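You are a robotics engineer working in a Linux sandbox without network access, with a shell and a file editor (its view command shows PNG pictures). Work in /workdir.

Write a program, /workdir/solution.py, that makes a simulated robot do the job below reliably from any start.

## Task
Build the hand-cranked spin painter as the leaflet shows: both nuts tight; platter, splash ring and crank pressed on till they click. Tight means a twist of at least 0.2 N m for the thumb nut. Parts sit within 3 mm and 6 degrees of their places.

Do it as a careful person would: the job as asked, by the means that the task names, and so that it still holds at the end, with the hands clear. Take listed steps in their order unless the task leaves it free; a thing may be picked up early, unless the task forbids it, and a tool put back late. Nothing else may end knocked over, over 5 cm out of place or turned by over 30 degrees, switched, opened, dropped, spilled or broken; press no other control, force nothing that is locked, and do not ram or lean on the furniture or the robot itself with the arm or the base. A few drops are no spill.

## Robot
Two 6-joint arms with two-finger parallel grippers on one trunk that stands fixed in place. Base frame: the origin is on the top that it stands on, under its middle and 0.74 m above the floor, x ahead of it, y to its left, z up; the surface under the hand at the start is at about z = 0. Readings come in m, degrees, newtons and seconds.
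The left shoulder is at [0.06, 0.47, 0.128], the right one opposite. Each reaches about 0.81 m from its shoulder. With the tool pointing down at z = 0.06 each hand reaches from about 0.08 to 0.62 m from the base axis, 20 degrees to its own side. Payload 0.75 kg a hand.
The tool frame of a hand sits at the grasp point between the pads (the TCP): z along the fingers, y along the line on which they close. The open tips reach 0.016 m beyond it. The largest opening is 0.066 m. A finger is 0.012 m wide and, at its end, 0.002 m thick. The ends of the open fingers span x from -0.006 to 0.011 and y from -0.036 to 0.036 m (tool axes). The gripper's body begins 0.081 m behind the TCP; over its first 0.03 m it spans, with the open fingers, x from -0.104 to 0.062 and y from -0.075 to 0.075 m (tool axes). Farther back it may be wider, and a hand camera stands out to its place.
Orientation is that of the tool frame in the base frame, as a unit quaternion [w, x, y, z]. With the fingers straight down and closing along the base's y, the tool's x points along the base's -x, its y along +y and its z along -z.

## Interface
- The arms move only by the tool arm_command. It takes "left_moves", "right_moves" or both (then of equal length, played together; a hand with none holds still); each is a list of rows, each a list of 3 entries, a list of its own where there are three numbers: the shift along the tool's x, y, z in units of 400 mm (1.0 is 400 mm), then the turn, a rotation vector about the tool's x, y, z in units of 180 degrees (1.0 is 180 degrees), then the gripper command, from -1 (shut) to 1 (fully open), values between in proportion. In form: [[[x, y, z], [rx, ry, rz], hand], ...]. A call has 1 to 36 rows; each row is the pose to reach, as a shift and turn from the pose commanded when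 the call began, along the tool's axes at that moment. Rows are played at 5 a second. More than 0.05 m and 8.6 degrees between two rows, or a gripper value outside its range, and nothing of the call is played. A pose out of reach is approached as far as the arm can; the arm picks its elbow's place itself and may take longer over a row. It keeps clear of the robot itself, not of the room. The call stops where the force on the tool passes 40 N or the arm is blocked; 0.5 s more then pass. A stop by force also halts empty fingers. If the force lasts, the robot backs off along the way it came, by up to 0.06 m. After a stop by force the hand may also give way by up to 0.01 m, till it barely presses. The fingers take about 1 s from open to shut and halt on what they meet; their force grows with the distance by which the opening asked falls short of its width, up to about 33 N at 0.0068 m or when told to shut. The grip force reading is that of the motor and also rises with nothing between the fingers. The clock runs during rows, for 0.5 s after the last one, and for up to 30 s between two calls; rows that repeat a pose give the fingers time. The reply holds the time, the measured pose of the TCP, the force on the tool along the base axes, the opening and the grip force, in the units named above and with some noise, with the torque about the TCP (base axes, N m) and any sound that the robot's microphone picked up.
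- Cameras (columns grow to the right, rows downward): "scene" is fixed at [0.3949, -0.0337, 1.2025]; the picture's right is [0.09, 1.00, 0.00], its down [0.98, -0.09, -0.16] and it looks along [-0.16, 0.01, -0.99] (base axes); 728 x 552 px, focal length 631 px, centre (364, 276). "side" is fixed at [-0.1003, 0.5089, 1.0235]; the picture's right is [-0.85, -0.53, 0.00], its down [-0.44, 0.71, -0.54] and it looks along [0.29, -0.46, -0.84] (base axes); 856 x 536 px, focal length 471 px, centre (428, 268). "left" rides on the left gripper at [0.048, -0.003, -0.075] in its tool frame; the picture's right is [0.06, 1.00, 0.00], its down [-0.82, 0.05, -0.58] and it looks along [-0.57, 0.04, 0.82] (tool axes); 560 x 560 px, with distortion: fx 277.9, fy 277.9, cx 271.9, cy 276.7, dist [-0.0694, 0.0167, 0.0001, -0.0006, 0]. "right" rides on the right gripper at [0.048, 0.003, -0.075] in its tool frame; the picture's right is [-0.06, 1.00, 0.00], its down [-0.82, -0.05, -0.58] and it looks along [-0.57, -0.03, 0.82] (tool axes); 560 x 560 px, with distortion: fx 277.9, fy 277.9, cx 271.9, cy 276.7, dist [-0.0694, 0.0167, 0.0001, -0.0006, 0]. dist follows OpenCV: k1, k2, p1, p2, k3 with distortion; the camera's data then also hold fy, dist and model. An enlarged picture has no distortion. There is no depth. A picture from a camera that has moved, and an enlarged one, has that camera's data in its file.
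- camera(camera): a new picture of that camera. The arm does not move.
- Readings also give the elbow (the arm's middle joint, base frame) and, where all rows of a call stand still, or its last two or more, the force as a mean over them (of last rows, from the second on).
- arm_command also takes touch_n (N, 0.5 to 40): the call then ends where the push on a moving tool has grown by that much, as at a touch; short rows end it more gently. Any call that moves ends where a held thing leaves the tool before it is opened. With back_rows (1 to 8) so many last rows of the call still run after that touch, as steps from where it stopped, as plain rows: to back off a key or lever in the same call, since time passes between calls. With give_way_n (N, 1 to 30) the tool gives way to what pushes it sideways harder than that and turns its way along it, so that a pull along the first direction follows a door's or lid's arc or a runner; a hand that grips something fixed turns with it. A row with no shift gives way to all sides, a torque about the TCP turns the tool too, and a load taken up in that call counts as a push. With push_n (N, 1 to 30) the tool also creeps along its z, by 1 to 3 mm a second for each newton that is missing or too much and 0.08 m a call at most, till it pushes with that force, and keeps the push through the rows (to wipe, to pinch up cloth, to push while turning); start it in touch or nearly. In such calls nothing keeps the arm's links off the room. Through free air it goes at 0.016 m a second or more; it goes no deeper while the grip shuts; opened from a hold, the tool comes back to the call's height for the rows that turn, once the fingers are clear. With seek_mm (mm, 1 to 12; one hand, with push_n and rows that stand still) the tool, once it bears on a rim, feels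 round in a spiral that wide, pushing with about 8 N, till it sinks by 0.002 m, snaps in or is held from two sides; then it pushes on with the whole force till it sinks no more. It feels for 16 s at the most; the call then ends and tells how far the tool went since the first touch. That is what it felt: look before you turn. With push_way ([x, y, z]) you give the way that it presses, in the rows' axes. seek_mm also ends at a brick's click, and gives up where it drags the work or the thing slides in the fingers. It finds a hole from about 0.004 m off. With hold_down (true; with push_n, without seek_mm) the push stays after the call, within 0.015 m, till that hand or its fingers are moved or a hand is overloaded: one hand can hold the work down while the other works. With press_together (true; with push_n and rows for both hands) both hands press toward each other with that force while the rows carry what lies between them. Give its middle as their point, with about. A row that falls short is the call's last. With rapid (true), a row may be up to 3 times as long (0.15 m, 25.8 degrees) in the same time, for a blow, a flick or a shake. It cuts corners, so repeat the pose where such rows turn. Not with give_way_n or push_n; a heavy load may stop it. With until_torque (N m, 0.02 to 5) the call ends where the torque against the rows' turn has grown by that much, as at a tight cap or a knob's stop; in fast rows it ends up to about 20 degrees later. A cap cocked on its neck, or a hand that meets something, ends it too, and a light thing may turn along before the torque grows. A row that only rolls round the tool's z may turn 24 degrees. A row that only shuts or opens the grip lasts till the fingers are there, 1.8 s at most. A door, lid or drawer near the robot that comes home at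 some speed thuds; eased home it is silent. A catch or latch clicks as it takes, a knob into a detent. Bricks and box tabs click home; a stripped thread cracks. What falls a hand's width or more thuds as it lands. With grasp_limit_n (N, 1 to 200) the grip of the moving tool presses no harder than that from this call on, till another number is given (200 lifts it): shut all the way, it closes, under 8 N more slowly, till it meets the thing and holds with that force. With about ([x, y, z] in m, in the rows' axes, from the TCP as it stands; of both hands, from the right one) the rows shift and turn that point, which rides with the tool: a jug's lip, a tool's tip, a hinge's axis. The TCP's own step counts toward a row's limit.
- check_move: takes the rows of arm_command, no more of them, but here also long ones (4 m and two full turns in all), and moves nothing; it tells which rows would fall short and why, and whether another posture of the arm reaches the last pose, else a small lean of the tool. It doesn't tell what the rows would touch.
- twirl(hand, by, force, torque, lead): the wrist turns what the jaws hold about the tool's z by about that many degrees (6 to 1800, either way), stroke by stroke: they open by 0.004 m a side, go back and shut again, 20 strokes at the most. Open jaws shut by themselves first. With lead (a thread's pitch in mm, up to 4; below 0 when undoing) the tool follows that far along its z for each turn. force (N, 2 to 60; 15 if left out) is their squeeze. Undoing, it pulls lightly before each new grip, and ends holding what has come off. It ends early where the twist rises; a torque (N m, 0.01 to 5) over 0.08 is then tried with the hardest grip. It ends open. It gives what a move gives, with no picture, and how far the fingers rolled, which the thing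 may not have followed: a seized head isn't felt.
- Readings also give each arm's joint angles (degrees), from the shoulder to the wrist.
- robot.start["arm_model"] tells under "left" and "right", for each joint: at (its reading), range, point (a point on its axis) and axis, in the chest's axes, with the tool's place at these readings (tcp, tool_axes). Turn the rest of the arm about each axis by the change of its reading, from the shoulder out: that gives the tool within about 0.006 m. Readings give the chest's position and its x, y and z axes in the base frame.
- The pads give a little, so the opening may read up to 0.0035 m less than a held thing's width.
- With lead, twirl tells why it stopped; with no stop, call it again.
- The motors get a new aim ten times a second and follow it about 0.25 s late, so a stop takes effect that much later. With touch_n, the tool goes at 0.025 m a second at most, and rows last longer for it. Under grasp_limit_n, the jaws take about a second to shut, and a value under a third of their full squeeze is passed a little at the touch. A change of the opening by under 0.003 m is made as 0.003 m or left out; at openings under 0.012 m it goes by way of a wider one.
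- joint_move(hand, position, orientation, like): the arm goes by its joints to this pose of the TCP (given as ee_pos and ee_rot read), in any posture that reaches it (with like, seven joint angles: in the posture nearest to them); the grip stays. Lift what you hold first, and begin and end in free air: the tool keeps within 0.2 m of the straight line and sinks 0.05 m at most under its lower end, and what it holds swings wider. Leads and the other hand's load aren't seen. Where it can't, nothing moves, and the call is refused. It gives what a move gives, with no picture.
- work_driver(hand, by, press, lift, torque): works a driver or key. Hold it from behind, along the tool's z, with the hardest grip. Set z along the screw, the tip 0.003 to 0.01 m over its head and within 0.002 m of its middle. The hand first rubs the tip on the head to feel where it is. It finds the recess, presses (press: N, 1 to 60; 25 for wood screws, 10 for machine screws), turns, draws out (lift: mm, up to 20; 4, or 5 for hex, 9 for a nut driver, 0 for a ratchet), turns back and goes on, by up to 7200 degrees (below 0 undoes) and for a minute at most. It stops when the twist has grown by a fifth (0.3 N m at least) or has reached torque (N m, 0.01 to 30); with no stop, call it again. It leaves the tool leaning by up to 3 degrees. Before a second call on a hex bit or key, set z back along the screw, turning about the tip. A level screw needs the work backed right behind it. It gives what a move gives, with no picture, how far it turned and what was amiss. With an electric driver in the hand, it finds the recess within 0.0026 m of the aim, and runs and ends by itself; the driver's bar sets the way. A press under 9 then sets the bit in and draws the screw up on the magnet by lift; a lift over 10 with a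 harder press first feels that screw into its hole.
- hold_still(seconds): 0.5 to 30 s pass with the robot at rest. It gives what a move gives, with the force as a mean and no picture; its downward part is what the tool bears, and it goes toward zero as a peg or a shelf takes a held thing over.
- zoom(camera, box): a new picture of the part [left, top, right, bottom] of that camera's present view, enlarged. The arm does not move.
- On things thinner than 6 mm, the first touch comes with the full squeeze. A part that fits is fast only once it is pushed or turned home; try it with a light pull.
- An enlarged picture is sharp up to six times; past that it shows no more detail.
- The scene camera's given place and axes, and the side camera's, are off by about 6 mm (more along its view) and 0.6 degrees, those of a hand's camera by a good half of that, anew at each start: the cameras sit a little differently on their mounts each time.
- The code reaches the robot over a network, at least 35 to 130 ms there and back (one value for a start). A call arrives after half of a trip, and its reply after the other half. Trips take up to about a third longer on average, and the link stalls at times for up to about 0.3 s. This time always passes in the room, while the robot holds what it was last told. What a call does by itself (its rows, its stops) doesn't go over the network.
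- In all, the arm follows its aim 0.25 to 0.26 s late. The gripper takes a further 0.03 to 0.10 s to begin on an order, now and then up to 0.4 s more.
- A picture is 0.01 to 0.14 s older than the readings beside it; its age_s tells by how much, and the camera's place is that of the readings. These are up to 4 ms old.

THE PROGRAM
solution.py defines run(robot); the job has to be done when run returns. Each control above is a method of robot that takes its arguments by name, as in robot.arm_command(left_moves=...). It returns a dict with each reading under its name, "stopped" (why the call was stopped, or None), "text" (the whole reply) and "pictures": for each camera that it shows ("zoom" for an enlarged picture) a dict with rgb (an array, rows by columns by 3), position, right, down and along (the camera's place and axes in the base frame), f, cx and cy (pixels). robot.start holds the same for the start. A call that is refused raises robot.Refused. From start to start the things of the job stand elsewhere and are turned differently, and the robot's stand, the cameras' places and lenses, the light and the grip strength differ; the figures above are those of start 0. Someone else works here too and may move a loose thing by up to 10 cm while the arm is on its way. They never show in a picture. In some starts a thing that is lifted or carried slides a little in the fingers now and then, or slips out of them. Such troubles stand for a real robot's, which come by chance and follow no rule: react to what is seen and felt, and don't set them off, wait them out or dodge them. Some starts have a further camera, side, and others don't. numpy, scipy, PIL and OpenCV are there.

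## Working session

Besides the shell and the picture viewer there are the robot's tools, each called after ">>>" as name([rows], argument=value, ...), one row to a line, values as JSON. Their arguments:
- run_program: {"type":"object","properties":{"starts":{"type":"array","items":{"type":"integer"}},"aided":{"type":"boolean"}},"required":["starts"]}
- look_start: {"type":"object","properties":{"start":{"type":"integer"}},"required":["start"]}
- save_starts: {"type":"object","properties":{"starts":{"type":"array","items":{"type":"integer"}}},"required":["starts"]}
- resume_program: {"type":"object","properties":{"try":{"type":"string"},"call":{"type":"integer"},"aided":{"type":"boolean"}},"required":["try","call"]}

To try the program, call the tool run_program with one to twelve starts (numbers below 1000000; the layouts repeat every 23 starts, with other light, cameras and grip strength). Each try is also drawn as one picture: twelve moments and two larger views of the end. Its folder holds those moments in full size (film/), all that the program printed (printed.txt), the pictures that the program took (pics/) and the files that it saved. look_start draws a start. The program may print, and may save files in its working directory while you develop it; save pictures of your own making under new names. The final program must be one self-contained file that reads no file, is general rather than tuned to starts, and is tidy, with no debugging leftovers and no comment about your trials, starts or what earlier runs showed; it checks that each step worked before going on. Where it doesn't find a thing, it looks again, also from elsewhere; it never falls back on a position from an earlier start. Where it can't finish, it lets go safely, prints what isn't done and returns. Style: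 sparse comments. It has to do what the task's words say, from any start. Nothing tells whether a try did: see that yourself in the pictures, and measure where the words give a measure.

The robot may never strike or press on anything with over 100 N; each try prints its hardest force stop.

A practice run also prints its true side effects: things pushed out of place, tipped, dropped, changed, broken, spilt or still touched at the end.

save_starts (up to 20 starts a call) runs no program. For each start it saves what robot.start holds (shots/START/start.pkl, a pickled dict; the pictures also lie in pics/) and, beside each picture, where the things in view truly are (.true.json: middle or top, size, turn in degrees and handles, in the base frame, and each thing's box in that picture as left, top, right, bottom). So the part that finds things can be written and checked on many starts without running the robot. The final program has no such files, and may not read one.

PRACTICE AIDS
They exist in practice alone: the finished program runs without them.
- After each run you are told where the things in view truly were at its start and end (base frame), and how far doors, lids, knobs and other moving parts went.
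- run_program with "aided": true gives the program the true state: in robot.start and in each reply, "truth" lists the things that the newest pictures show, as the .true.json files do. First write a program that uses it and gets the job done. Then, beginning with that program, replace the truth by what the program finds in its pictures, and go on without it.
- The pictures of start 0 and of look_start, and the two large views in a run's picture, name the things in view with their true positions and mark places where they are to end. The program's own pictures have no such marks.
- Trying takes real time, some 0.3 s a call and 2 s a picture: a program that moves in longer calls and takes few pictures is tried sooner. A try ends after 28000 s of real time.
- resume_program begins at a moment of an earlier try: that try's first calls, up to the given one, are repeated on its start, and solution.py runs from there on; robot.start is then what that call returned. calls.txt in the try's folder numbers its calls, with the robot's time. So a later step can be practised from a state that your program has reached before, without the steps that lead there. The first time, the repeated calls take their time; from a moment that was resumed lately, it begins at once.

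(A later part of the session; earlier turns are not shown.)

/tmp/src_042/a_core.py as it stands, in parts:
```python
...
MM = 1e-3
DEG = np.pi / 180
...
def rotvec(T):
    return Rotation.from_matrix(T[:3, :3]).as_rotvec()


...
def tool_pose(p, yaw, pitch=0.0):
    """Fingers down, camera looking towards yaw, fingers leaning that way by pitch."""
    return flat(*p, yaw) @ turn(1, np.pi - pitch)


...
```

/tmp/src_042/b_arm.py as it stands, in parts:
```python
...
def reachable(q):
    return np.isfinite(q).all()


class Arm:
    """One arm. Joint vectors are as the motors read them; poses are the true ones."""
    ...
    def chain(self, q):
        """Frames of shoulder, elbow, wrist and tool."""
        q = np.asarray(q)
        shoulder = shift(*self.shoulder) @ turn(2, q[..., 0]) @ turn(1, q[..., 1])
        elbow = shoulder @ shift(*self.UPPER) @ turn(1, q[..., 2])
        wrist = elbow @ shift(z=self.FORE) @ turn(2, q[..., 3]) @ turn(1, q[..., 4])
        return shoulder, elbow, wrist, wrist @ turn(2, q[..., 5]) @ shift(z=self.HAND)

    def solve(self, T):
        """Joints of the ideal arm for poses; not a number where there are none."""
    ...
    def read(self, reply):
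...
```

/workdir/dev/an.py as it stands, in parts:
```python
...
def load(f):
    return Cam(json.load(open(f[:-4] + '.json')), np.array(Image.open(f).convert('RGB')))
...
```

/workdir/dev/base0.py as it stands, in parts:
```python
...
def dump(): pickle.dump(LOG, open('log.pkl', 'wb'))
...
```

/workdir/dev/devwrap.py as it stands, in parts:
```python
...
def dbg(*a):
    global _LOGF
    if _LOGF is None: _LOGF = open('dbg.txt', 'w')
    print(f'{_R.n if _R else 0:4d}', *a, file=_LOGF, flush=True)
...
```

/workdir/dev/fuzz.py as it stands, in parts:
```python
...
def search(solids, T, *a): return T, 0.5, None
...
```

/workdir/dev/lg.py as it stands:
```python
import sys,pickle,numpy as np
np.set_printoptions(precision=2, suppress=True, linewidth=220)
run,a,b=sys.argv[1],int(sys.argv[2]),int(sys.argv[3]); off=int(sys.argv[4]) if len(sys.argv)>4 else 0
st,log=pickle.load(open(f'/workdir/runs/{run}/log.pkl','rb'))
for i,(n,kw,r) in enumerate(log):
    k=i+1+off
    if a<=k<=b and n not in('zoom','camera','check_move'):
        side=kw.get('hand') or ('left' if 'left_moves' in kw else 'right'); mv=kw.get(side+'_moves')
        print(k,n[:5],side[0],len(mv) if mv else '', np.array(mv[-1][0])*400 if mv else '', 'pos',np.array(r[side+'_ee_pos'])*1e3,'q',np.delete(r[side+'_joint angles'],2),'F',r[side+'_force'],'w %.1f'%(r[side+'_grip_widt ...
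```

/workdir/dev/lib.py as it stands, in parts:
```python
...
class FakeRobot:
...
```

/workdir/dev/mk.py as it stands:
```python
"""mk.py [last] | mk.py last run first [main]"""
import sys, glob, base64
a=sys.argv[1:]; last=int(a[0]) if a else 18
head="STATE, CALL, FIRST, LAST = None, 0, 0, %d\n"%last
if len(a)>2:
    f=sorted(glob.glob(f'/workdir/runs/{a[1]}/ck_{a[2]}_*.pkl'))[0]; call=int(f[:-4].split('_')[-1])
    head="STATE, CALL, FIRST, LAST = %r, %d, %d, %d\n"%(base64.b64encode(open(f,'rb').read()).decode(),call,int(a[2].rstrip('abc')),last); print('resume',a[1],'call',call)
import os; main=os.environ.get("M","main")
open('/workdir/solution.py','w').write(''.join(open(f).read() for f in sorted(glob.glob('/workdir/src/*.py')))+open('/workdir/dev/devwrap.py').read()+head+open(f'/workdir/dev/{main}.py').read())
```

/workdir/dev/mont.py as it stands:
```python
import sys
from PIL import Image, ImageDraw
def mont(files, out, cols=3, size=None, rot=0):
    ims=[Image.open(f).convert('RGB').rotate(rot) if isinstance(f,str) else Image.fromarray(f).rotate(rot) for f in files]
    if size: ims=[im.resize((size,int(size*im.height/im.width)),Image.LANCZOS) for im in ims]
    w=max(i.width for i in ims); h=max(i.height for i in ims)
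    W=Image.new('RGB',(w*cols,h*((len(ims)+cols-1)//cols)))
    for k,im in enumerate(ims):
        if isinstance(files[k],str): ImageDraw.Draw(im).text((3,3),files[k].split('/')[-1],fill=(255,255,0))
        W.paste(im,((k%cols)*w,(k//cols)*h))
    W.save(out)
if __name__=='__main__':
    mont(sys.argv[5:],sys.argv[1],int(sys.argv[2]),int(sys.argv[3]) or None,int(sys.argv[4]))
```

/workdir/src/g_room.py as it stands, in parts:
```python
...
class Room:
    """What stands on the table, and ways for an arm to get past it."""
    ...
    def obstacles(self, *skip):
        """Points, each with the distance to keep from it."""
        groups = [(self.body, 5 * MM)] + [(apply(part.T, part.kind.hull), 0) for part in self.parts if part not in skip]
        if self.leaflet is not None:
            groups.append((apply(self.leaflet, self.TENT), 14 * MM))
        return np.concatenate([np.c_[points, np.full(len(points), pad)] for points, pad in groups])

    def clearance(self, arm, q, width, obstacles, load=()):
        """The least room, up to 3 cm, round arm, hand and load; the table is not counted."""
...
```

```bash
cd /workdir; grep -E "====|TROUBLE|GAVE|INJECT|plan |inspect|stopped|heard" runs/043_start8/dbg.txt | cut -c1-200; head -30 runs/043_start8/dbg.txt | cut -c1-150
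```

```text
 159 ==== seat 0 axle collar real 265 clock 166.0
 159 plan axle collar [198.9 -61.2 0.0 | 0.0 tilt 0.0] direct left 0.0 0.0 0.0 [-76.  47.  56.  -1.  75.   3.] [-60.  30.  83.  -1.  65.   1.]
 165       fit 3 inspect pic 93 (-0.49 -0.26 0.00 | 0.00 0.00 0.00) 0.81
 165 inspect axle collar [198.4 -61.4 0.0 | 0.0 tilt 0.0] 0.81 1.00 0.81 1
 172 INJECT drop axle collar True
 176 TROUBLE the axle collar has left the fingers
 194 plan axle collar [199.4 -123.6 0.0 | 0.0 tilt 0.0] direct right 0.9 0.4 0.4 [ 69.  10. 121.  -4.  40.   9.] [66. 45. 58. -2. 68.  2.]
 199       fit 6 inspect pic 112 (-0.17 0.16 0.00 | 0.00 0.00 0.00) 0.83
 199       fit 7 inspect pic 112 (-0.17 0.16 0.00 | 0.00 0.00 0.00) 0.83
 199       fit 8 inspect pic 112 (-0.18 0.16 0.00 | 0.00 0.00 -0.00) 0.86
 199       fit 9 inspect pic 112 (-0.18 0.16 0.00 | 0.00 0.00 0.00) 0.85
 199       fit 10 inspect pic 112 (2.11 0.02 0.00 | 0.00 -0.00 3.22) 0.15
 199       fit 11 inspect pic 112 (0.76 0.92 0.00 | 0.00 -0.00 -7.05) 0.12
 199       fit 12 inspect pic 112 (1.95 0.18 0.00 | 0.00 -0.00 7.63) 0.17
 199       fit 13 inspect pic 112 (-1.04 -1.92 0.00 | -0.00 -0.00 -1.28) 0.18
 199       fit 14 inspect pic 112 (1.09 -5.07 0.00 | -0.00 0.00 4.44) 0.17
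 199       fit 15 inspect pic 112 (5.08 -2.24 0.00 | -0.00 -0.00 20.05) 0.28
 199       fit 16 inspect pic 112 (3.94 -3.20 0.00 | 0.00 0.00 -2.08) 0.26
 199       fit 17 inspect pic 112 (-5.17 1.12 0.00 | -0.00 -0.00 -3.44) 0.13
 199       fit 18 inspect pic 112 (-1.53 0.14 0.00 | -0.00 -0.00 6.11) 0.12
 199       fit 19 inspect pic 112 (-0.36 2.02 0.00 | 0.00 -0.00 9.66) 0.10
 199       fit 20 inspect pic 112 (0.02 1.33 0.00 | 0.00 -0.00 -3.57) 0.16
 199       fit 21 inspect pic 112 (1.94 0.81 0.00 | 0.00 -0.00 -10.83) 0.11
 199       fit 22 inspect pic 112 (1.14 -4.97 0.00 | 0.00 -0.00 -5.59) 0.15
 199       fit 23 inspect pic 112 (3.58 -3.58 0.00 | 0.00 -0.00 10.20) 0.26
 199       fit 24 inspect pic 112 (-4.37 3.43 0.00 | -0.00 0.00 5.35) 0.12
 199       fit 25 inspect pic 112 (1.53 -0.30 0.00 | 0.00 0.00 0.00) 0.16
 199       fit 26 inspect pic 112 (-0.70 -1.25 0.00 | 0.00 0.00 -0.00) 0.16
 199       fit 27 inspect pic 112 (1.58 -0.23 0.00 | 0.00 0.00 0.00) 0.15
 199 inspect axle collar [199.2 -123.4 0.0 | 0.0 tilt 0.0] 0.83 1.00 0.83 22
 236 ==== seat 1 axle collar real 373 clock 249.5
 236 plan axle collar [182.7 -281.7 0.0 | 0.0 tilt 0.0] direct right 0.0 0.0 0.0 [ 57.  -8. 144.  -1.  45.  -5.] [64. 44. 59. -1. 78. -0.]
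 241       fit 37 inspect pic 122 (-0.27 -0.06 0.00 | 0.00 0.00 0.00) 0.83
 241       fit 38 inspect pic 122 (-0.27 -0.06 0.00 | 0.00 0.00 0.00) 0.83
 241       fit 39 inspect pic 122 (-0.27 -0.06 0.00 | 0.00 0.00 -0.00) 0.83
 241       fit 40 inspect pic 122 (-0.27 -0.06 0.00 | 0.00 0.00 0.00) 0.83
 241       fit 41 inspect pic 122 (-5.14 -4.93 0.00 | -0.00 -0.00 -3.42) 0.15
 241       fit 42 inspect pic 122 (2.44 1.34 0.00 | 0.00 -0.00 -1.80) 0.16
 241       fit 43 inspect pic 122 (1.42 2.40 0.00 | 0.00 0.00 -18.64) 0.13
 241       fit 44 inspect pic 122 (-1.46 -3.25 0.00 | -0.00 0.00 -2.88) 0.18
 241       fit 45 inspect pic 122 (1.51 -5.18 0.00 | -0.00 -0.00 8.96) 0.16
 241       fit 46 inspect pic 122 (4.96 -2.38 0.00 | -0.00 -0.00 18.33) 0.19
 241       fit 47 inspect pic 122 (6.74 -1.70 0.00 | 0.00 -0.00 3.40) 0.11
 241       fit 48 inspect pic 122 (-4.84 2.91 0.00 | -0.00 -0.00 -2.31) 0.13
 241       fit 49 inspect pic 122 (-5.12 -5.86 0.00 | -0.00 -0.00 -15.93) 0.13
 241       fit 50 inspect pic 122 (-1.05 -5.01 0.00 | 0.00 -0.00 -12.41) 0.11
 241       fit 51 inspect pic 122 (-1.32 -3.28 0.00 | -0.00 -0.00 -7.87) 0.11
 241       fit 52 inspect pic 122 (0.44 -3.72 0.00 | 0.00 -0.00 1.68) 0.19
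 241       fit 53 inspect pic 122 (1.81 -4.66 0.00 | -0.00 0.00 25.56) 0.17
 241       fit 54 inspect pic 122 (3.34 -3.87 0.00 | 0.00 -0.00 3.61) 0.24
 241       fit 55 inspect pic 122 (-2.91 2.81 0.00 | -0.00 0.00 5.43) 0.05
 241       fit 56 inspect pic 122 (-0.02 -0.73 0.00 | 0.00 0.00 0.00) 0.15
 241       fit 57 inspect pic 122 (0.59 1.54 0.00 | 0.00 0.00 -0.00) 0.14
 241       fit 58 inspect pic 122 (0.04 -0.67 0.00 | 0.00 0.00 0.00) 0.17
 241 inspect axle collar [182.5 -281.8 0.0 | 0.0 tilt 0.0] 0.83 1.00 0.83 22
 277 ==== seat 2 axle collar real 416 clock 284.5
 277 plan axle collar [224.7 -106.7 0.0 | 0.0 tilt 0.0] direct right 1.3 0.8 0.4 [ 70.  17. 110. -13.  51.  76.] [59. 23. 96. -1. 52. -6.]
 282       fit 70 inspect pic 132 (0.35 0.04 0.00 | 0.00 0.00 0.00) 0.87
 282       fit 71 inspect pic 132 (0.34 0.04 0.00 | 0.00 0.00 0.00) 0.87
 282       fit 72 inspect pic 132 (0.34 0.04 0.00 | 0.00 0.00 -0.00) 0.86
 282       fit 73 inspect pic 132 (0.34 0.04 0.00 | 0.00 0.00 0.00) 0.85
 282       fit 74 inspect pic 132 (1.75 1.34 0.00 | 0.00 0.00 -7.46) 0.13
 282       fit 75 inspect pic 132 (1.24 0.46 0.00 | -0.00 -0.00 -12.76) 0.16
 282       fit 76 inspect pic 132 (-1.85 -0.90 0.00 | 0.00 -0.00 -9.55) 0.15
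 282       fit 77 inspect pic 132 (0.10 -5.40 0.00 | -0.00 -0.00 9.91) 0.28
 282       fit 78 inspect pic 132 (0.80 5.54 0.00 | -0.00 0.00 3.83) 0.23
 282       fit 79 inspect pic 132 (-1.04 4.88 0.00 | 0.00 -0.00 -20.62) 0.20
 282       fit 80 inspect pic 132 (2.55 2.55 0.00 | 0.00 -0.00 25.09) 0.13
 282       fit 81 inspect pic 132 (1.49 0.59 0.00 | 0.00 -0.00 -1.58) 0.14
 282       fit 82 inspect pic 132 (1.26 1.43 0.00 | -0.00 -0.00 -2.82) 0.16
 282       fit 83 inspect pic 132 (1.53 0.35 0.00 | -0.00 -0.00 -3.44) 0.16
 282       fit 84 inspect pic 132 (-0.65 -4.61 0.00 | 0.00 0.00 23.35) 0.16
 282       fit 85 inspect pic 132 (0.85 -5.41 0.00 | 0.00 -0.00 -1.91) 0.28
 282       fit 86 inspect pic 132 (1.09 5.62 0.00 | -0.00 -0.00 -7.97) 0.21
 282       fit 87 inspect pic 132 (-2.02 0.75 0.00 | 0.00 -0.00 12.17) 0.17
 282       fit 88 inspect pic 132 (1.29 -0.40 0.00 | -0.00 -0.00 13.58) 0.13
 282       fit 89 inspect pic 132 (0.20 1.74 0.00 | 0.00 0.00 0.00) 0.18
 282       fit 90 inspect pic 132 (1.27 1.60 0.00 | 0.00 0.00 -0.00) 0.22
 282       fit 91 inspect pic 132 (1.25 1.59 0.00 | 0.00 0.00 0.00) 0.21
 282 inspect axle collar [225.1 -106.7 0.0 | 0.0 tilt 0.0] 0.87 1.00 0.87 22
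 315 ==== seat 3 small gear real 454 clock 316.8
 315 plan small gear [452.4 -433.9 0.0 | 4.4 tilt 0.0] direct right 1.0 0.4 0.5 [  6.  12. 115.  -5.  44.  18.] [ 65.  43.  57.   1.  71. -15.]
 320       fit 101 inspect pic 142 (0.16 -0.80 0.00 | 0.00 0.00 2.07) 0.62
 320 inspect small gear [452.5 -434.7 0.0 | 6.5 tilt 0.0] 0.62 0.97 0.62 1
 330 INJECT drop small gear True
 334 TROUBLE the small gear has left the fingers
 352 TROUBLE no hand can bring the small gear
 368 TROUBLE no hand can bring the small gear
 384 TROUBLE no hand can bring the small gear
 400 TROUBLE no hand can bring the small gear
 416 TROUBLE no hand can bring the small gear
 416 GAVE UP
  19       fit 0 find_leaflet pic 1 (-5.67 -1.57 0.00 | 0.00 0.00 1.63) 0.85
 159 bridge plate [409.1 24.0 12.0 | -89.7 tilt 0.0] 1.52
 159 splash ring [433.5 277.4 0.0 | 0.0 tilt 0.0] 1.42
 159 splash tub [104.0 176.5 0.0 | 0.0 tilt 0.0] 1.42
 159 base [300.8 2.4 0.0 | -88.3 tilt 0.0] 1.14
 159 small blank canvas [379.8 421.3 0.0 | 72.6 tilt 0.0] 1.41
 159 platter [247.1 412.6 0.0 | 56.6 tilt 0.0] 1.34
 159 washer [482.2 -125.7 13.0 | 0.0 tilt 0.0] 1.62
 159 crank [306.7 -239.4 12.0 | -78.6 tilt 90.0] 1.21
 159 long spacer [113.7 -3.7 0.0 | 0.0 tilt 0.0] 1.44
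 159 large gear [443.8 -267.2 0.0 | 1.8 tilt 0.0] 1.03
 159 washer [490.0 -74.4 13.0 | 0.0 tilt 0.0] 1.36
 159 long spacer [166.1 -372.4 0.0 | 0.0 tilt 0.0] 1.37
 159 thumb nut [479.8 19.2 0.0 | -4.9 tilt 0.0] 1.3
 159 thumb nut [572.8 318.1 0.0 | 6.4 tilt 0.0] 1.27
 159 axle collar [182.7 -281.7 0.0 | 0.0 tilt 0.0] 1.31
 159 medium gear [368.6 -399.7 0.0 | 2.0 tilt 0.0] 1.0
 159 washer rest [486.2 -99.7 0.0 | 81.4 tilt 0.0] 0.89
 159 axle collar [198.9 -61.2 0.0 | 0.0 tilt 0.0] 1.2
 159 axle collar [199.4 -123.6 0.0 | 0.0 tilt 0.0] 1.19
 159 small gear [452.4 -433.9 0.0 | 4.4 tilt 0.0] 0.68
 159 washer rest [88.9 594.4 0.0 | 97.8 tilt 0.0] 0.43
 159 ==== seat 0 axle collar real 265 clock 166.0
 159 plan axle collar [198.9 -61.2 0.0 | 0.0 tilt 0.0] direct left 0.0 0.0 0.0 [-76.  47.  56.  -1.  75.   3.] [-60.  30.  83.  -1.  65.   1.]
 162       fit 1 track pic 91 (-0.73 -0.30 0.00 | 0.00 0.00 0.03) 0.64
 163       fit 2 sight pic 92 (-0.12 0.06 0.00 | 0.00 0.00 -0.00) 0.73
 163 sight (-0.12 0.06 0.00 | 0.00 0.00 -0.00) 0.73
 165       fit 3 inspect pic 93 (-0.49 -0.26 0.00 | 0.00 0.00 0.00) 0.81
 165 inspect axle collar [198.4 -61.4 0.0 | 0.0 tilt 0.0] 0.81 1.00 0.81 1
 166    approach [-1.52 -1.82 15.76] [ 0.  -1.8  2.4]
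```

```bash
cd /workdir; cat > dev/sm.sh <<'E'
#!/bin/bash
# sm.sh RUN from to pattern
awk -v a=${2:-0} -v b=${3:-99999} '$1>=a && $1<=b' /workdir/runs/$1/dbg.txt | grep -v "   fit " | grep -E "${4:-====|TROUBLE|GAVE|INJECT|plan |inspect|stopped|heard}" | sed 's/ \[[-0-9. ]*\] \[[-0-9. ]*\]$//' | cut -c1-${5:-150}
E
chmod +x dev/sm.sh; dev/sm.sh 043_start7 716 1442; dev/sm.sh 043_start7 1606 1665 . | head -70; cd dev; python lg.py 043_start7 1655 1664 | cut -c1-220
```

```text
 716 ==== seat 7 long spacer real 1178 clock 782.8
 716 plan long spacer [193.5 -466.3 11.0 | -37.8 tilt 90.0] direct right 21.8 4.0 17.8
 721 inspect long spacer [193.9 -466.5 11.0 | -38.4 tilt 90.0] 0.78 1.00 0.78 37
 735 INJECT drop long spacer True
 739 TROUBLE the long spacer has left the fingers
 757 plan long spacer [204.7 -478.1 11.0 | -25.3 tilt 90.0] direct right 21.9 4.0 17.9
 762 inspect long spacer [205.0 -478.0 11.0 | -26.0 tilt 90.0] 0.74 1.00 0.74 37
 821 ==== seat 8 bridge plate real 1384 clock 909.3
 821 plan bridge plate [421.5 -171.3 12.0 | -91.9 tilt 0.0] direct right 0.0 0.0 0.0
 825 inspect bridge plate [421.4 -171.3 12.0 | -91.9 tilt 0.0] 0.86 0.94 0.86 1
 836 INJECT drop bridge plate True
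 840 TROUBLE the bridge plate has left the fingers
 858 plan bridge plate [419.1 -169.0 12.0 | -89.0 tilt 0.0] direct right 0.9 0.5 0.4
 862 inspect bridge plate [419.1 -169.3 12.0 | -89.0 tilt 0.0] 0.86 0.94 0.86 31
 911 ==== seat 9 washer real 1563 clock 1011.3
 911 plan washer [486.2 -315.2 13.0 | 0.0 tilt 0.0] direct right 5.0 2.0 3.0
 916 inspect washer [486.1 -315.2 13.0 | 0.0 tilt 0.0] 0.82 1.00 0.82 1
 925 INJECT drop washer True
 929 TROUBLE the washer has left the fingers
 947 plan washer [487.2 -263.3 13.0 | 0.0 tilt 0.0] direct right 5.8 2.6 3.2
 952 inspect washer [487.0 -263.1 13.0 | 0.0 tilt 0.0] 0.80 0.96 0.80 40
 997 ==== seat 10 washer real 1708 clock 1098.8
 997 plan washer [488.9 -312.0 13.0 | 0.0 tilt 0.0] direct right 4.2 1.9 2.3
1002 inspect washer [488.6 -313.4 13.0 | 0.0 tilt 0.0] 0.73 0.67 0.73 40
1011 INJECT drop washer True
1015 TROUBLE the washer has left the fingers
1033 plan washer [475.9 -346.3 0.0 | 0.0 tilt 0.0] direct right 3.5 0.8 2.7
1038 inspect washer [475.9 -345.8 0.0 | 0.0 tilt 0.0] 0.77 1.00 0.77 40
1068 ==== seat 11 thumb nut real 1818 clock 1172.8
1068 plan thumb nut [480.6 -143.0 0.0 | 12.4 tilt 0.0] direct right 2.0 1.1 0.9
1073 inspect thumb nut [481.1 -142.9 0.0 | 14.8 tilt 0.0] 0.78 0.92 0.78 1
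1082 INJECT drop thumb nut True
1086 TROUBLE the thumb nut has left the fingers
1104 plan thumb nut [482.6 -193.6 0.0 | 0.5 tilt 0.0] direct right 3.2 1.7 1.4
1109 inspect thumb nut [482.8 -193.4 0.0 | -0.5 tilt 0.0] 0.69 0.96 0.69 20
1269    [arm_command] stopped in row 11 (right hand): the torque grew by the amount asked; the commanded pose is now the measured one
1291 ==== seat 12 thumb nut real 2360 clock 1459.5
1291 plan thumb nut [494.7 -143.7 13.1 | -13.6 tilt 90.0] relay [395.0 -285.0 13.1 | -0.0 tilt 90.0] right 25.4 3.8 0.0
1293 inspect thumb nut [495.0 -143.8 13.1 | -13.7 tilt 90.0] 0.61 0.29 0.61 20
1315 plan thumb nut [396.1 -284.7 13.1 | -13.8 tilt 90.0] relay [395.0 -285.0 0.0 | 90.0 tilt 0.0] right 22.6 8.4 13.0
1317 inspect thumb nut [393.5 -285.6 13.1 | -14.0 tilt 90.0] 0.69 0.38 0.69 20
1339 TROUBLE the hand met something on its way down
1349 TROUBLE the hand met something on its way down
1360 TROUBLE the hand met something on its way down
1391 plan thumb nut [392.1 -287.7 0.0 | 0.7 tilt 0.0] direct right 1.1 0.0 1.1
1396 inspect thumb nut [393.5 -286.2 0.0 | -2.1 tilt 0.0] 0.21 0.92 0.21 20
1396 TROUBLE the thumb nut was not where it had been seen
1414 plan thumb nut [392.9 -286.6 0.0 | -5.3 tilt 0.0] direct right 1.7 0.0 1.7
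1419 inspect thumb nut [391.8 -287.5 0.0 | 0.2 tilt 0.0] 0.30 0.92 0.30 20
1419 TROUBLE the thumb nut was not where it had been seen
1437 plan thumb nut [392.2 -287.6 0.0 | 4.7 tilt 0.0] direct right 1.7 0.0 1.7
1442 inspect thumb nut [387.5 -279.2 13.1 | -59.7 tilt 90.0] 0.30 0.62 0.19 20
1442 TROUBLE the thumb nut was not where it had been seen
1442 GAVE UP
1606 check platter (-0.21 -0.16 0.18 | 0.14 -0.05 0.13) 0.82 1.00 excess 0.3
1606 ==== seat 15 small blank canvas real 2900 clock 1816.0
1606 plan small blank canvas [155.4 342.2 0.0 | 74.1 tilt 0.0] relay [125.0 60.0 0.0 | -105.0 tilt 0.0] left 0.8 0.1 0.0
1609 inspect small blank canvas [154.3 343.9 0.0 | 75.7 tilt 0.0] 0.82 1.00 0.82 1
1610    [arm_command] left hand out of reach, approached as far as the arm can: row 2 (row 2: the arm would meet the robot's body; short by 0.004 m an
1610    approach
1611    [arm_command] left hand out of reach, approached as far as the arm can: row 1 (row 1: the arm would meet the robot's body; short by 0.011 m an
1611    approach
1612    [arm_command] left hand out of reach, approached as far as the arm can: row 1 (row 1: the arm would meet the robot's body; short by 0.009 m an
1612    approach
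1613    [arm_command] left hand out of reach, approached as far as the arm can: row 1 (row 1: the arm would meet the robot's body; short by 0.01 m and
1613    approach
1614    [arm_command] left hand out of reach, approached as far as the arm can: row 1 (row 1: the arm would meet the robot's body; short by 0.01 m and
1614    approach
1615    [arm_command] left hand out of reach, approached as far as the arm can: row 1 (row 1: the arm would meet the robot's body; short by 0.01 m and
1615    approach
1616    [arm_command] left hand out of reach, approached as far as the arm can: row 1 (row 1: the arm would meet the robot's body; short by 0.01 m and
1616    approach
1617    [arm_command] left hand out of reach, approached as far as the arm can: row 1 (row 1: the arm would meet the robot's body; short by 0.01 m and
1617    approach
1618    [arm_command] left hand out of reach, approached as far as the arm can: row 1 (row 1: the arm would meet the robot's body; short by 0.008 m an
1618    approach
1619    [arm_command] left hand out of reach, approached as far as the arm can: row 1 (row 1: the arm would meet the robot's body; short by 0.008 m an
1619    approach
1620    [arm_command] left hand out of reach, approached as far as the arm can: row 1 (row 1: the arm would meet the robot's body; short by 0.01 m and
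1620    approach
1621    [arm_command] left hand out of reach, approached as far as the arm can: row 1 (row 1: the arm would meet the robot's body; short by 0.01 m and
1621    approach
1622    approach
1623    [arm_command] left hand out of reach, approached as far as the arm can: row 1 (row 1: the arm would meet the robot's body; short by 0.004 m an
1623    approach
1625    [arm_command] left hand out of reach, approached as far as the arm can: row 1 (row 1: the arm would meet the robot's body; short by 0.007 m an
1625    approach
1626    [arm_command] left hand out of reach, approached as far as the arm can: row 1 (row 1: the arm would meet the robot's body; short by 0.007 m an
1626    approach
1627    [arm_command] left hand out of reach, approached as far as the arm can: row 1 (row 1: the arm would meet the robot's body; short by 0.007 m an
1627    approach
1628    [arm_command] left hand out of reach, approached as far as the arm can: row 1 (row 1: the arm would meet the robot's body; short by 0.007 m an
1628    approach
1629    [arm_command] left hand out of reach, approached as far as the arm can: row 1 (row 1: the arm would meet the robot's body; short by 0.007 m an
1629    approach
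1630    [arm_command] left hand out of reach, approached as far as the arm can: row 1 (row 1: the arm would meet the robot's body; short by 0.007 m an
1630    approach
1631    [arm_command] left hand out of reach, approached as far as the arm can: row 1 (row 1: the arm would meet the robot's body; short by 0.007 m an
1631    approach
1632    [arm_command] left hand out of reach, approached as far as the arm can: row 1 (row 1: the arm would meet the robot's body; short by 0.006 m an
1632    approach
1633    [arm_command] left hand out of reach, approached as far as the arm can: row 1 (row 1: the arm would meet the robot's body; short by 0.005 m an
1633    approach
1634    [arm_command] left hand out of reach, approached as far as the arm can: row 1 (row 1: the arm would meet the robot's body; short by 0.006 m an
1634    approach
1635    [arm_command] left hand out of reach, approached as far as the arm can: row 1 (row 1: the arm would meet the robot's body; short by 0.006 m an
1635    approach
1636    [arm_command] left hand out of reach, approached as far as the arm can: row 1 (row 1: the arm would meet the robot's body; short by 0.006 m an
1636    approach
1637    [arm_command] left hand out of reach, approached as far as the arm can: row 1 (row 1: the arm would meet the robot's body; short by 0.006 m an
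1637    approach
1638    [arm_command] left hand out of reach, approached as far as the arm can: row 1 (row 1: the arm would meet the robot's body; short by 0.006 m an
1638    approach
1640    [arm_command] left hand out of reach, approached as far as the arm can: row 1 (row 1: the arm would meet the robot's body; short by 0.006 m an
1640    approach
1641    [arm_command] left hand out of reach, approached as far as the arm can: row 1 (row 1: the arm would meet the robot's body; short by 0.006 m an
1641    approach
1642    [arm_command] left hand out of reach, approached as far as the arm can: row 1 (row 1: the arm would meet the robot's body; short by 0.006 m an
1642    approach
1643    [arm_command] left hand out of reach, approached as far as the arm can: row 1 (row 1: the arm would meet the robot's body; short by 0.006 m an
1643    approach
1644    [arm_command] left hand out of reach, approached as far as the arm can: row 1 (row 1: the arm would meet the robot's body; short by 0.007 m an
1644    approach
1645    [arm_command] left hand out of reach, approached as far as the arm can: row 1 (row 1: the arm would meet the robot's body; short by 0.007 m an
1655 arm_c l 4 [ -6.52  -4.16 -35.24] pos [161.6 336.2  63.2] q [ 53.4 -27.6 149.5  -0.5  58.3  33.8] F [0.2, 0.3, -3.7] w 49.5 
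1656 arm_c l 24 [ -63.82  -84.41 -246.18] pos [193.6 230.8 313.3] q [ 54.2  -6.9  82.9  10.1 115.9  38.1] F [-1.9, 3.4, -4.9] w 49.5 
1657 arm_c l 3 [0. 0. 0.] pos [194.6 231.5 313.1] q [ 54.2  -6.9  82.8   9.7 116.   38.1] F [-1.1, 3.4, -1.7] w 66.0 
1658 arm_c l 5 [ 10.03  -6.43 -48.93] pos [194.4 225.6 360.6] q [ 55.   -2.9  68.6  10.7 125.7  41.1] F [-1.7, 3.8, -3.3] w 66.0 
1659 arm_c l 3 [10.35  7.47  2.22] pos [187.9 232.8 362.7] q [ 62.  -11.3  75.9  -0.5 115.8  41.9] F [2.5, -3.1, 4.7] w 66.0 
1660 arm_c l 3 [0. 0. 0.] pos [186.6 232.7 362.6] q [ 62.5 -11.4  76.1  -0.8 115.7  42.3] F [0.3, -1.8, 1.6] w 0.3 
1661 arm_c l 8 [-163.08  138.95 -122.58] pos [246.4 233.2 403.1] q [ 52.3  -0.2  54.6  -0.9 125.9  36.8] F [-3.3, 3.4, -5.5] w 66.0 
1662 arm_c l 1 [ 2.12  0.3  -5.88] pos [248.  233.2 404.5] q [ 52.3  -0.1  54.2  -1.4 125.8  36.8] F [0.1, 1.6, -2.7] w 66.0 
1663 arm_c l 1 [ 0. -0.  0.] pos [247.9 233.2 404.7] q [ 52.4  -0.1  54.2  -1.4 125.8  36.8] F [0.4, -0.4, -2.0] w 66.0 
1664 arm_c l 1 [ 0. -0.  0.] pos [247.8 233.2 404.8] q [ 52.4  -0.1  54.1  -1.4 125.8  36.8] F [0.3, 0.0, -1.9] w 66.0 
```

```bash
cd /workdir; grep -E "^(1610|1611|1661|1662) " runs/043_start7/dbg.txt | cut -c1-420; cd dev; python lg.py 043_start7 1607 1612 | cut -c1-200;  python lg.py 043_start7 1650 1654 | cut -c1-200; grep -c "out of reach" ../runs/0[34]*/dbg.txt | grep -v ":0"; python - <<'E'
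import pickle
s,l=pickle.load(open('/workdir/runs/043_start7/log.pkl','rb'))
print(s['arm_model']['left']); print(l[1610][2]['text'])
E
```

```text
1610    [arm_command] left hand out of reach, approached as far as the arm can: row 2 (row 2: the arm would meet the robot's body; short by 0.004 m and 0.0 degrees)
1610    approach [-1.81 -1.55 23.64] [2.  0.8 2.1]
1611    [arm_command] left hand out of reach, approached as far as the arm can: row 1 (row 1: the arm would meet the robot's body; short by 0.011 m and 0.0 degrees)
1611    approach [-1.91 -1.77 23.11] [1.6 0.4 1.2]
1661    [arm_command] left hand out of reach, approached as far as the arm can: row 3 (row 3: joint 5 at its end (1 is at the shoulder); short by 0.019 m and 1.0 degrees)
1661 TROUBLE the arm did not get where it was sent
1662 TROUBLE the arm did not get where it was sent
1607 arm_c r 15 [307.18 -64.78 -82.04] pos [ 359.1 -419.   242.3] q [ 12.2 -11.5 100.   -3.8  90.2  11.6] F [3.9, 0.5, 2.3] w 65.8 
1608 arm_c l 9 [199.36 -86.59 184.16] pos [161.6 335.2  57.3] q [ 53.6 -26.9 150.4  -0.6  56.3  33.9] F [2.5, -2.4, 0.3] w 61.7 
1610 arm_c l 2 [ 5.74  1.56 17.03] pos [156.8 339.6  44.2] q [ 54.  -26.6 153.3  -0.6  52.5  34.5] F [2.0, 0.8, 2.1] w 61.7 
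1611 arm_c l 1 [-2.64  0.93  9.38] pos [156.7 339.4  43.7] q [ 54.1 -26.5 153.4  -0.6  52.3  34.6] F [1.6, 0.4, 1.2] w 61.7 
1612 arm_c l 1 [-2.    0.06  9.16] pos [156.4 339.5  43.3] q [ 54.1 -26.5 153.4  -0.6  52.3  34.6] F [1.0, 1.1, 2.4] w 61.7 
1650 arm_c l 1 [3.6  3.4  5.89] pos [159.7 337.1  32.3] q [ 53.7 -23.3 153.8  -0.6  48.9  34.3] F [-0.1, -0.8, 0.7] w 61.7 
1651 arm_c l 1 [3.91 3.55 5.86] pos [159.7 337.1  32.3] q [ 53.7 -23.3 153.8  -0.6  48.9  34.3] F [-0.2, -0.3, 0.9] w 61.7 
1652 arm_c l 1 [4.12 3.75 6.1 ] pos [159.7 337.1  32.3] q [ 53.7 -23.3 153.8  -0.6  48.9  34.3] F [-0.9, 0.0, 0.5] w 61.7 
1653 arm_c l 1 [4.45 3.9  6.22] pos [159.6 337.   32.3] q [ 53.7 -23.3 153.8  -0.6  48.9  34.3] F [-0.8, 0.5, 0.4] w 61.7 
1654 arm_c l 3 [0. 0. 0.] pos [159.5 337.1  32.2] q [ 53.7 -23.3 153.8  -0.6  48.9  34.2] F [0.8, -2.8, 0.1] w 49.5 
../runs/033_start6/dbg.txt:2
../runs/042_start5/dbg.txt:5
../runs/043_start7/dbg.txt:44
{'at': [0.26, -3.7, 0.0, 99.35, -0.15, 85.51, -0.38], 'range': [[-175.0, 175.0], [-104.0, 70.0], [0.0, 0.0], [2.0, 178.0], [-175.0, 175.0], [-105.0, 126.0], [-175.0, 175.0]], 'point': [[0.06, 0.47, -0.048], [0.06, 0.47, 0.0], [0.06, 0.47, 0.0], [0.1001, 0.4698, 0.3033], [0.2991, 0.4689, 0.2836], [0.3986, 0.4684, 0.2737], [0.3965, 0.4687, 0.169]], 'axis': [[0.0, 0.0, -1.0], [0.0046, 1.0, 0.0], [0.0, 0.0, 0.0], [0.0046, 1.0, 0.0], [-0.9951, 0.0046, 0.0984], [0.0049, 1.0, 0.0026], [0.0203, -0.0027, 0.9998]], 'slides': [False, False, False, False, False, False, False], 'tcp': [0.3946, 0.469, 0.074], 'tool_axes': [[-0.9998, 0.0107, 0.0195], [0.0107, 0.9999, 0.0025], [-0.0195, 0.0027, -0.9998]]}
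time: 1825.0
left_ee_pos: [0.1567, 0.3394, 0.0437]
left_ee_rot: [0.008, 0.172, 0.985, -0.002]
left_force: [1.6, 0.4, 1.2]
left_ft_torque: [0.07, 0.06, -0.08]
left_grip_width: 0.0617
left_grasp_force: 0.0
left_joint angles: [54.1, -26.5, 0.0, 153.4, -0.6, 52.3, 34.6]
left_elbow: [0.0129, 0.5349, 0.4231]
left hand out of reach, approached as far as the arm can: row 1 (row 1: the arm would meet the robot's body; short by 0.011 m and 0.0 degrees)
right_ee_pos: [0.3584, -0.4192, 0.2423]
right_ee_rot: [0.017, -0.004, 0.999, -0.03]
right_force: [3.2, 0.3, 0.3]
right_ft_torque: [0.01, -0.03, 0.05]
right_grip_width: 0.0658
right_grasp_force: 0.1
right_joint angles: [12.1, -11.6, 0.0, 100.1, -3.7, 90.2, 11.6]
right_elbow: [0.0581, -0.4702, 0.4341]
left joints allow a turn about the tool's z of: [80.0, 0.0]
chest position: [0.0001, 0.0001, 0.1282]
chest axes: [[1.0, 0.0, 0.0], [0.0, 1.0, 0.0], [0.0, 0.0, 1.0]]
```

```bash
cd /workdir; dev/sm.sh 043_start7 1291 1392 "feel|grasp|carry|approach|lower|TROUBLE" 130 | sed 's/^\(....\) */\1 /' | tail -52; cd dev; cat vf.py | head -20; grep -E "^(1293|1317|1396|1419) .*fit .*inspect" ../runs/043_start7/dbg.txt | awk '!s[$1]++'; grep -E "^13[23]. .*fit .*feel" ../runs/043_start7/dbg.txt | cut -c1-40; python - <<'E'
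import pickle
s,l=pickle.load(open('/workdir/runs/043_start7/log.pkl','rb'))
print(list(l[1610][2]))
E
```

```text
1320 approach
1321 approach
1322 approach
1324 approach
1325 approach
1326 approach
1327 approach
1328 grasp width 0.024 0.026000000000000002 32.9
1330 feel thumb nut (0.24 -0.64 0.18 | -1.53 -0.05 -0.77) 0.82 width 0.024
1330 carry (-0.31 0.84 -22.28 | -0.73 -126.69 127.00)
1332 feel thumb nut (-0.22 0.03 0.38 | -1.60 -0.10 -1.16) 0.80 width 0.024
1332 carry (1.33 2.12 0.94 | 0.29 -0.41 -2.02)
1334 feel thumb nut (0.04 -0.01 -0.07 | -1.23 0.03 -1.04) 0.82 width 0.024
1334 carry (0.54 2.68 0.52 | 0.50 -0.02 -1.82)
1335 approach
1336 approach
1337 approach
1338 approach
1339 approach
1339 TROUBLE the hand met something on its way down
1342 feel thumb nut (-0.16 0.01 -0.09 | -1.14 -1.37 -0.92) 0.85 width 0.024
1342 carry (-1.18 -0.98 -3.87 | -0.94 -0.47 30.00)
1344 feel thumb nut (-0.10 0.03 0.17 | -0.78 -0.04 -0.68) 0.87 width 0.024
1344 carry (0.73 1.57 -0.74 | 0.03 -0.01 -0.98)
1345 approach
1346 approach
1347 approach
1348 approach
1349 approach
1349 TROUBLE the hand met something on its way down
1352 feel thumb nut (-0.14 -0.12 0.08 | 0.05 -0.58 -0.28) 0.82 width 0.024
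1352 carry (-0.70 0.00 -6.18 | -1.06 -0.34 0.00)
1354 feel thumb nut (-0.04 0.11 0.07 | -0.38 -0.03 -0.16) 0.86 width 0.024
1354 carry (0.23 3.00 0.41 | 0.29 -0.25 -0.24)
1355 approach
1356 approach
1357 approach
1358 approach
1359 approach
1360 approach
1360 TROUBLE the hand met something on its way down
1363 feel thumb nut (-0.03 -0.04 -0.08 | 0.15 -0.44 -0.03) 0.85 width 0.024
1363 carry (-0.88 0.31 -5.51 | -0.87 -0.44 0.00)
1365 feel thumb nut (-0.21 -0.05 0.33 | -0.01 -0.10 0.04) 0.78 width 0.024
1365 carry (0.97 2.45 -0.50 | 0.09 0.18 0.05)
1366 approach
1367 approach
1368 approach
1369 approach
1370 approach
1371 approach
1372 approach
import sys; sys.path.insert(0,'/workdir/dev')
from lib import *
a=sys.argv[1:]
viewfits(a[0],[int(x) for x in a[1].split(',')],cols=int(a[2]) if len(a)>2 else 3,size=int(a[3]) if len(a)>3 else 500,plain=len(a)>4)
1293       fit 553 inspect pic 483 (0.27 -0.13 0.00 | -0.00 -0.00 -0.08) 0.61
1317       fit 576 inspect pic 487 (-2.61 -0.83 0.00 | 0.00 -0.00 -0.24) 0.69
1396       fit 607 inspect pic 515 (1.36 1.41 0.00 | 0.00 0.00 -2.79) 0.21
1419       fit 629 inspect pic 534 (-1.06 -0.87 0.00 | 0.00 0.00 5.49) 0.30
1330       fit 596 feel pic 488 (-0.63 0
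1332       fit 597 feel pic 489 (-0.02 0
1334       fit 598 feel pic 490 (0.00 -0
['stopped', 'text', 'time', 'left_ee_pos', 'left_ee_rot', 'left_force', 'left_ft_torque', 'left_grip_width', 'left_grasp_force', 'left_joint angles', 'left_elbow', 'left hand out of reach, approached as far as the arm can', 'right_ee_pos', 'right_ee_rot', 'right_force', 'right_ft_torque', 'right_grip_width', 'right_grasp_force', 'right_joint angles', 'right_elbow', "left joints allow a turn about the tool's z of", 'chest position', 'chest axes']
```

```bash
cd /workdir; grep -E "^13(3[5-9]|7[0-5]) " runs/043_start7/dbg.txt | grep -v fit | cut -c1-120; cd dev; python vf.py 043_start7 553,576,598,607 4 380 plain >/dev/null
```

```text
1335    approach [ 0.92  1.16 10.94] [ 0.1 -0.7  0.5]
1336    approach [1.42 1.19 7.2 ] [0.4 0.  1.4]
1337    approach [0.91 1.77 4.85] [ 0.4 -1.8  4.1]
1338    approach [0.78 1.79 4.8 ] [0.2 1.6 5.4]
1339    approach [0.88 1.66 4.56] [1.3 2.  9.9]
1339 TROUBLE the hand met something on its way down
1370    approach [0.97 1.42 4.32] [5.4 1.3 8.6]
1371    approach [0.93 1.03 3.48] [5.3 2.1 8.3]
1372    approach [0.62 0.54 2.92] [2.6 1.6 9.6]
```

View /workdir/v/f.png

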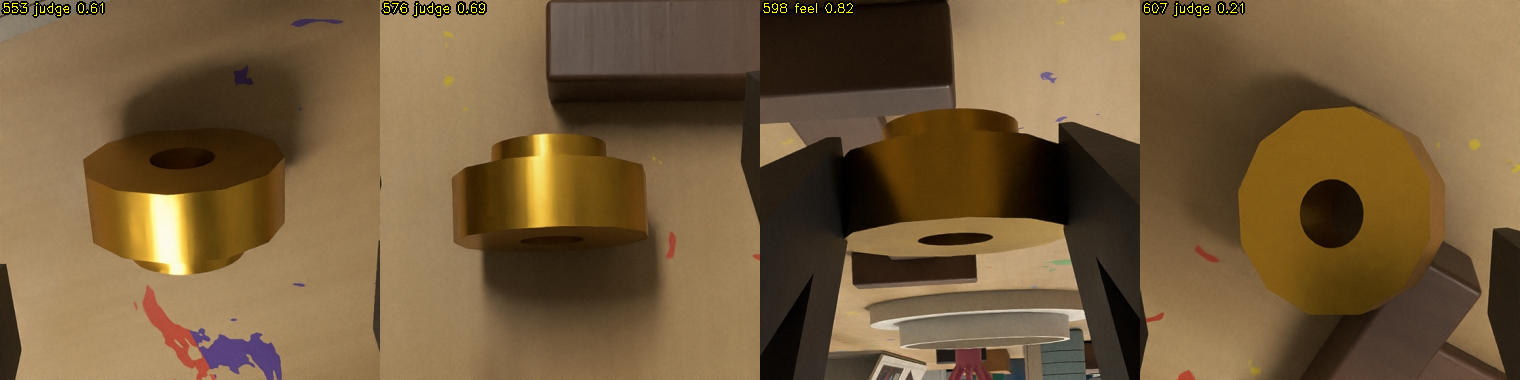

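```bash
cd /workdir/dev; cat > selfcol.py <<'E'

def run(robot):
    arm = Arm(robot, 'left'); out = []
    T0 = arm.chain(arm.q)[-1]
    def probe(Ts):
        rows = [[(D[:3, 3] / 0.4).tolist(), (rotvec(D) / np.pi).tolist(), 1.0] for D in inv(T0) @ np.array(Ts)]
        try: r = robot.check_move(left_moves=rows); t = r['text']
        except robot.Refused as e: t = 'REFUSED ' + str(e)
        out.append((np.array(Ts), t))
    zs = [0.2] + list(np.arange(0.15, -0.001, -0.005))
    for b in (0, -70):
        for r in (0.12, 0.14, 0.16, 0.18, 0.2):
            for roll in (0, 30, 60, 90, 135):
                xy = arm.shoulder[:2] + r * np.array([np.cos(b * DEG), np.sin(b * DEG)])
                probe([tool_pose((*xy, z), (b + roll) * DEG) for z in zs])
    for b in (0, 45, 90):
        for r in (0.07, 0.1, 0.13, 0.16):
            for yaw in (-180, -135, -90, -45, 0, 45):
                probe([tool_pose((r * np.cos(b * DEG), r * np.sin(b * DEG), z), yaw * DEG) for z in zs])
    pickle.dump(out, open('probe.pkl', 'wb'))
E
M=selfcol python mk.py
```

```text
(no output)
```

>>> run_program(starts=[7], aided=true)

```text
start 7: the program ran to its end; ended at 10 s after 122 calls; force stops 0; side effects: none; picture: runs/044_start7/film.png
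truly, at the start (base frame, m): spinner base middle [0.263, -0.184, 0.038], turned -85.0 degrees; axle collar middle [0.232, -0.571, 0.004], turned 21.0 degrees; axle collar middle [0.277, -0.449, 0.004], turned 79.0 degrees; axle collar middle [0.333, -0.544, 0.004], turned -92.0 degrees; large gear middle [0.435, -0.447, 0.026], turned 144.0 degrees; medium gear middle [0.573, -0.44, 0.013], turned -52.0 degrees; small gear middle [0.326, -0.615, 0.03], turned -58.0 degrees; bridge plate middle [0.421, -0.174, 0.02], turned -92.0 degrees; long spacer middle [0.22, -0.489, 0.018], turned 67.0 degrees; washer middle [0.487, -0.266, 0.014], turned -91.0 degrees; long spacer middle [0.154, -0.264, 0.018], turned 117.0 degrees; washer middle [0.486, -0.318, 0.014], turned -91.0 degrees; splash tub middle [0.223, 0.09, 0.028], turned 176.0 degrees; small blank canvas middle [0.155, 0.341, 0.009], turned 76.0 degrees; thumb nut middle [0.481, -0.145, 0.007], turned 90.0 degrees; thumb nut middle [0.483, -0.196, 0.007], turned -16.0 degrees
truly, at the end (base frame, m): spinner base middle [0.263, -0.184, 0.038], turned -85.0 degrees; axle collar middle [0.232, -0.571, 0.004], turned 21.0 degrees; axle collar middle [0.277, -0.449, 0.004], turned 79.0 degrees; axle collar middle [0.333, -0.544, 0.004], turned -92.0 degrees; large gear middle [0.435, -0.447, 0.026], turned 144.0 degrees; medium gear middle [0.573, -0.44, 0.013], turned -52.0 degrees; small gear middle [0.326, -0.615, 0.03], turned -58.0 degrees; bridge plate middle [0.421, -0.174, 0.02], turned -92.0 degrees; long spacer middle [0.22, -0.489, 0.018], turned 67.0 degrees; washer middle [0.487, -0.266, 0.014], turned -91.0 degrees; long spacer middle [0.154, -0.264, 0.018], turned 117.0 degrees; washer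 middle [0.486, -0.318, 0.014], turned -91.0 degrees; splash tub middle [0.223, 0.09, 0.028], turned 176.0 degrees; small blank canvas middle [0.155, 0.341, 0.009], turned 76.0 degrees; thumb nut middle [0.481, -0.145, 0.007], turned 90.0 degrees; thumb nut middle [0.483, -0.196, 0.007], turned -16.0 degrees
```

```bash
cd /workdir/dev; cat > z4.py <<'E'
exec(open('/workdir/dev/lib.py').read())
import re
out=pickle.load(open('/workdir/runs/044_start7/probe.pkl','rb'))
if len(sys.argv)>1: print(out[10][1][:900]); print(out[60][1][:600])
rb=FakeRobot('/workdir/runs/044_start7'); arms=[Arm(rb,s) for s in('left','right')]; arm=arms[0]; room=Room(arms); room.spread=[-1,1]
obs=room.obstacles(); line=''
for k,(Ts,t) in enumerate(out):
    m=re.search(r"row (\d+): the arm would meet",t); other=re.findall(r"row (\d+): ((?!the arm would meet)[^;]*)",t)
    T=Ts[int(m[1])-1] if m else Ts[-2]; q=arm.solve(T)
    gaps=[room.clearance(arm,arm.solve(U),0.066,obs) for U in ([T] if m else Ts[1:-2])] if reachable(q) else [np.nan]
    line+=' %s z%3.0f g%4.0f%s|'%('HIT' if m else 'ok ',T[2,3]/MM,min(gaps)/MM,'*' if other else ' ')
    if (k<50 and k%5==4) or (k>=50 and (k-50)%6==5): print((Ts[0,:2,3]/MM).round(),line); line=''
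E
python z4.py 1
```

```text
left hand would fall short: row 31, 32 (row 31: the arm would meet the robot's body; short by 0.003 m and 0.0 degrees; no clear posture reaches the last pose from here; it does with the tool turned by [-11.0, 11.0, 0.0] degrees about the base axes)
every row is in reachTraceback (most recent call last):
  File "/workdir/dev/z4.py", line 5, in <module>
    rb=FakeRobot('/workdir/runs/044_start7'); arms=[Arm(rb,s) for s in('left','right')]; arm=arms[0]; room=Room(arms); room.spread=[-1,1]
  File "<string>", line 9, in __init__
FileNotFoundError: [Errno 2] No such file or directory: '/workdir/runs/044_start7/log.pkl'
```

```bash
cd /workdir/dev; sed -i "s#FakeRobot('/workdir/runs/044_start7')#FakeRobot('/workdir/runs/043_start7')#" z4.py; python z4.py
```

```text
[180. 470.]  HIT z 70 g  16 | HIT z 95 g  11 | HIT z 95 g  -6 | HIT z 95 g  -4 | HIT z 95 g   4 |
[200. 470.]  HIT z 10 g   1 | HIT z 75 g  12 | HIT z 95 g  10 | HIT z 90 g  12 | HIT z 75 g  10 |
[220. 470.]  HIT z  5 g  20 | HIT z 30 g   9 | HIT z 55 g   0 | HIT z 55 g   7 | HIT z 40 g   7 |
[240. 470.]  ok  z  5 g  30 | ok  z  5 g  21 | ok  z  5 g  10 | HIT z  5 g   9 | ok  z  5 g  17 |
[260. 470.]  ok  z  5 g  30 | ok  z  5 g  30 | ok  z  5 g  22 | ok  z  5 g  29 | ok  z  5 g  30 |
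[101. 357.]  HIT z 60 g  14 | HIT z 95 g  11 | HIT z100 g  -2 | HIT z100 g  -2 | HIT z100 g   7 |
[108. 338.]  HIT z 15 g   1 | HIT z 70 g  12 | HIT z 95 g  10 | HIT z 90 g  12 | HIT z 75 g  10 |
[115. 320.]  HIT z -0 g  20 | ok  z  5 g   4 | HIT z 50 g   2 | HIT z 50 g   7 | HIT z 30 g   8 |
[122. 301.]  ok  z  5 g  30 | ok  z  5 g  21 | ok  z  5 g   6 | HIT z  5 g   9 | ok  z  5 g  15 |
[128. 282.]  ok  z  5 g  30 | ok  z  5 g  30 | ok  z  5 g  21 | ok  z  5 g  29 | ok  z  5 g  30 |
[70.  0.]  HIT z150 g -20 | HIT z 60 g  -9 | HIT z 85 g -15 | HIT z 60 g  -9 | HIT z 35 g -13 | HIT z 60 g  -9 |
[100.   0.]  HIT z 70 g -18 | HIT z -0 g  -7 | HIT z 15 g -15 | HIT z -0 g -18 | ok  z  5 g   5 | HIT z -0 g -18 |
[130.   0.]  ok  z  5 g -12 | ok  z  5 g  14 | ok  z  5 g  -3 | ok  z  5 g   3 | ok  z  5 g  11 | ok  z  5 g   3 |
[160.   0.]  ok  z  5 g  14 | ok  z  5 g  24 | ok  z  5 g  27 | ok  z  5 g  24 | ok  z  5 g  30 | ok  z  5 g  24 |
[49. 49.]  HIT z 55 g -13 | HIT z150 g -19 | HIT z 65 g -16 | HIT z110 g -17 | HIT z 60 g  -9 | HIT z 45 g -13 |
[71. 71.]  HIT z -0 g  -7 | HIT z 95 g -18 | HIT z 10 g  -7 | HIT z 25 g -15 | HIT z -0 g -18 | ok  z  5 g   4 |
[92. 92.]  ok  z  5 g  14 | HIT z  5 g -14 | ok  z  5 g  14 | ok  z  5 g  -3 | ok  z  5 g   3 | ok  z  5 g  11 |
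[113. 113.]  ok  z  5 g  24 | ok  z  5 g  13 | ok  z  5 g  24 | ok  z  5 g  27 | ok  z  5 g  24 | ok  z  5 g  30 |
[ 0. 70.]  HIT z150 g -11 | HIT z200 g -35 | HIT z105 g -21 | HIT z200 g -15 | HIT z150 g -17 | HIT z125 g -13 |
[  0. 100.]  HIT z 35 g -12 | HIT z200 g -22 | HIT z120 g -17 | HIT z 20 g  -9 | HIT z 35 g -12 | HIT z  5 g -18 |
[  0. 130.]  ok  z  5 g  -3 | ok  z  5 g  -4 | HIT z 55 g -17 | ok  z  5 g  13 | ok  z  5 g  -3 | ok  z  5 g   3 |
[  0. 160.]  ok  z  5 g  27 | ok  z  5 g  17 | ok  z  5 g  12 | ok  z  5 g  24 | ok  z  5 g  27 | ok  z  5 g  24 |
```

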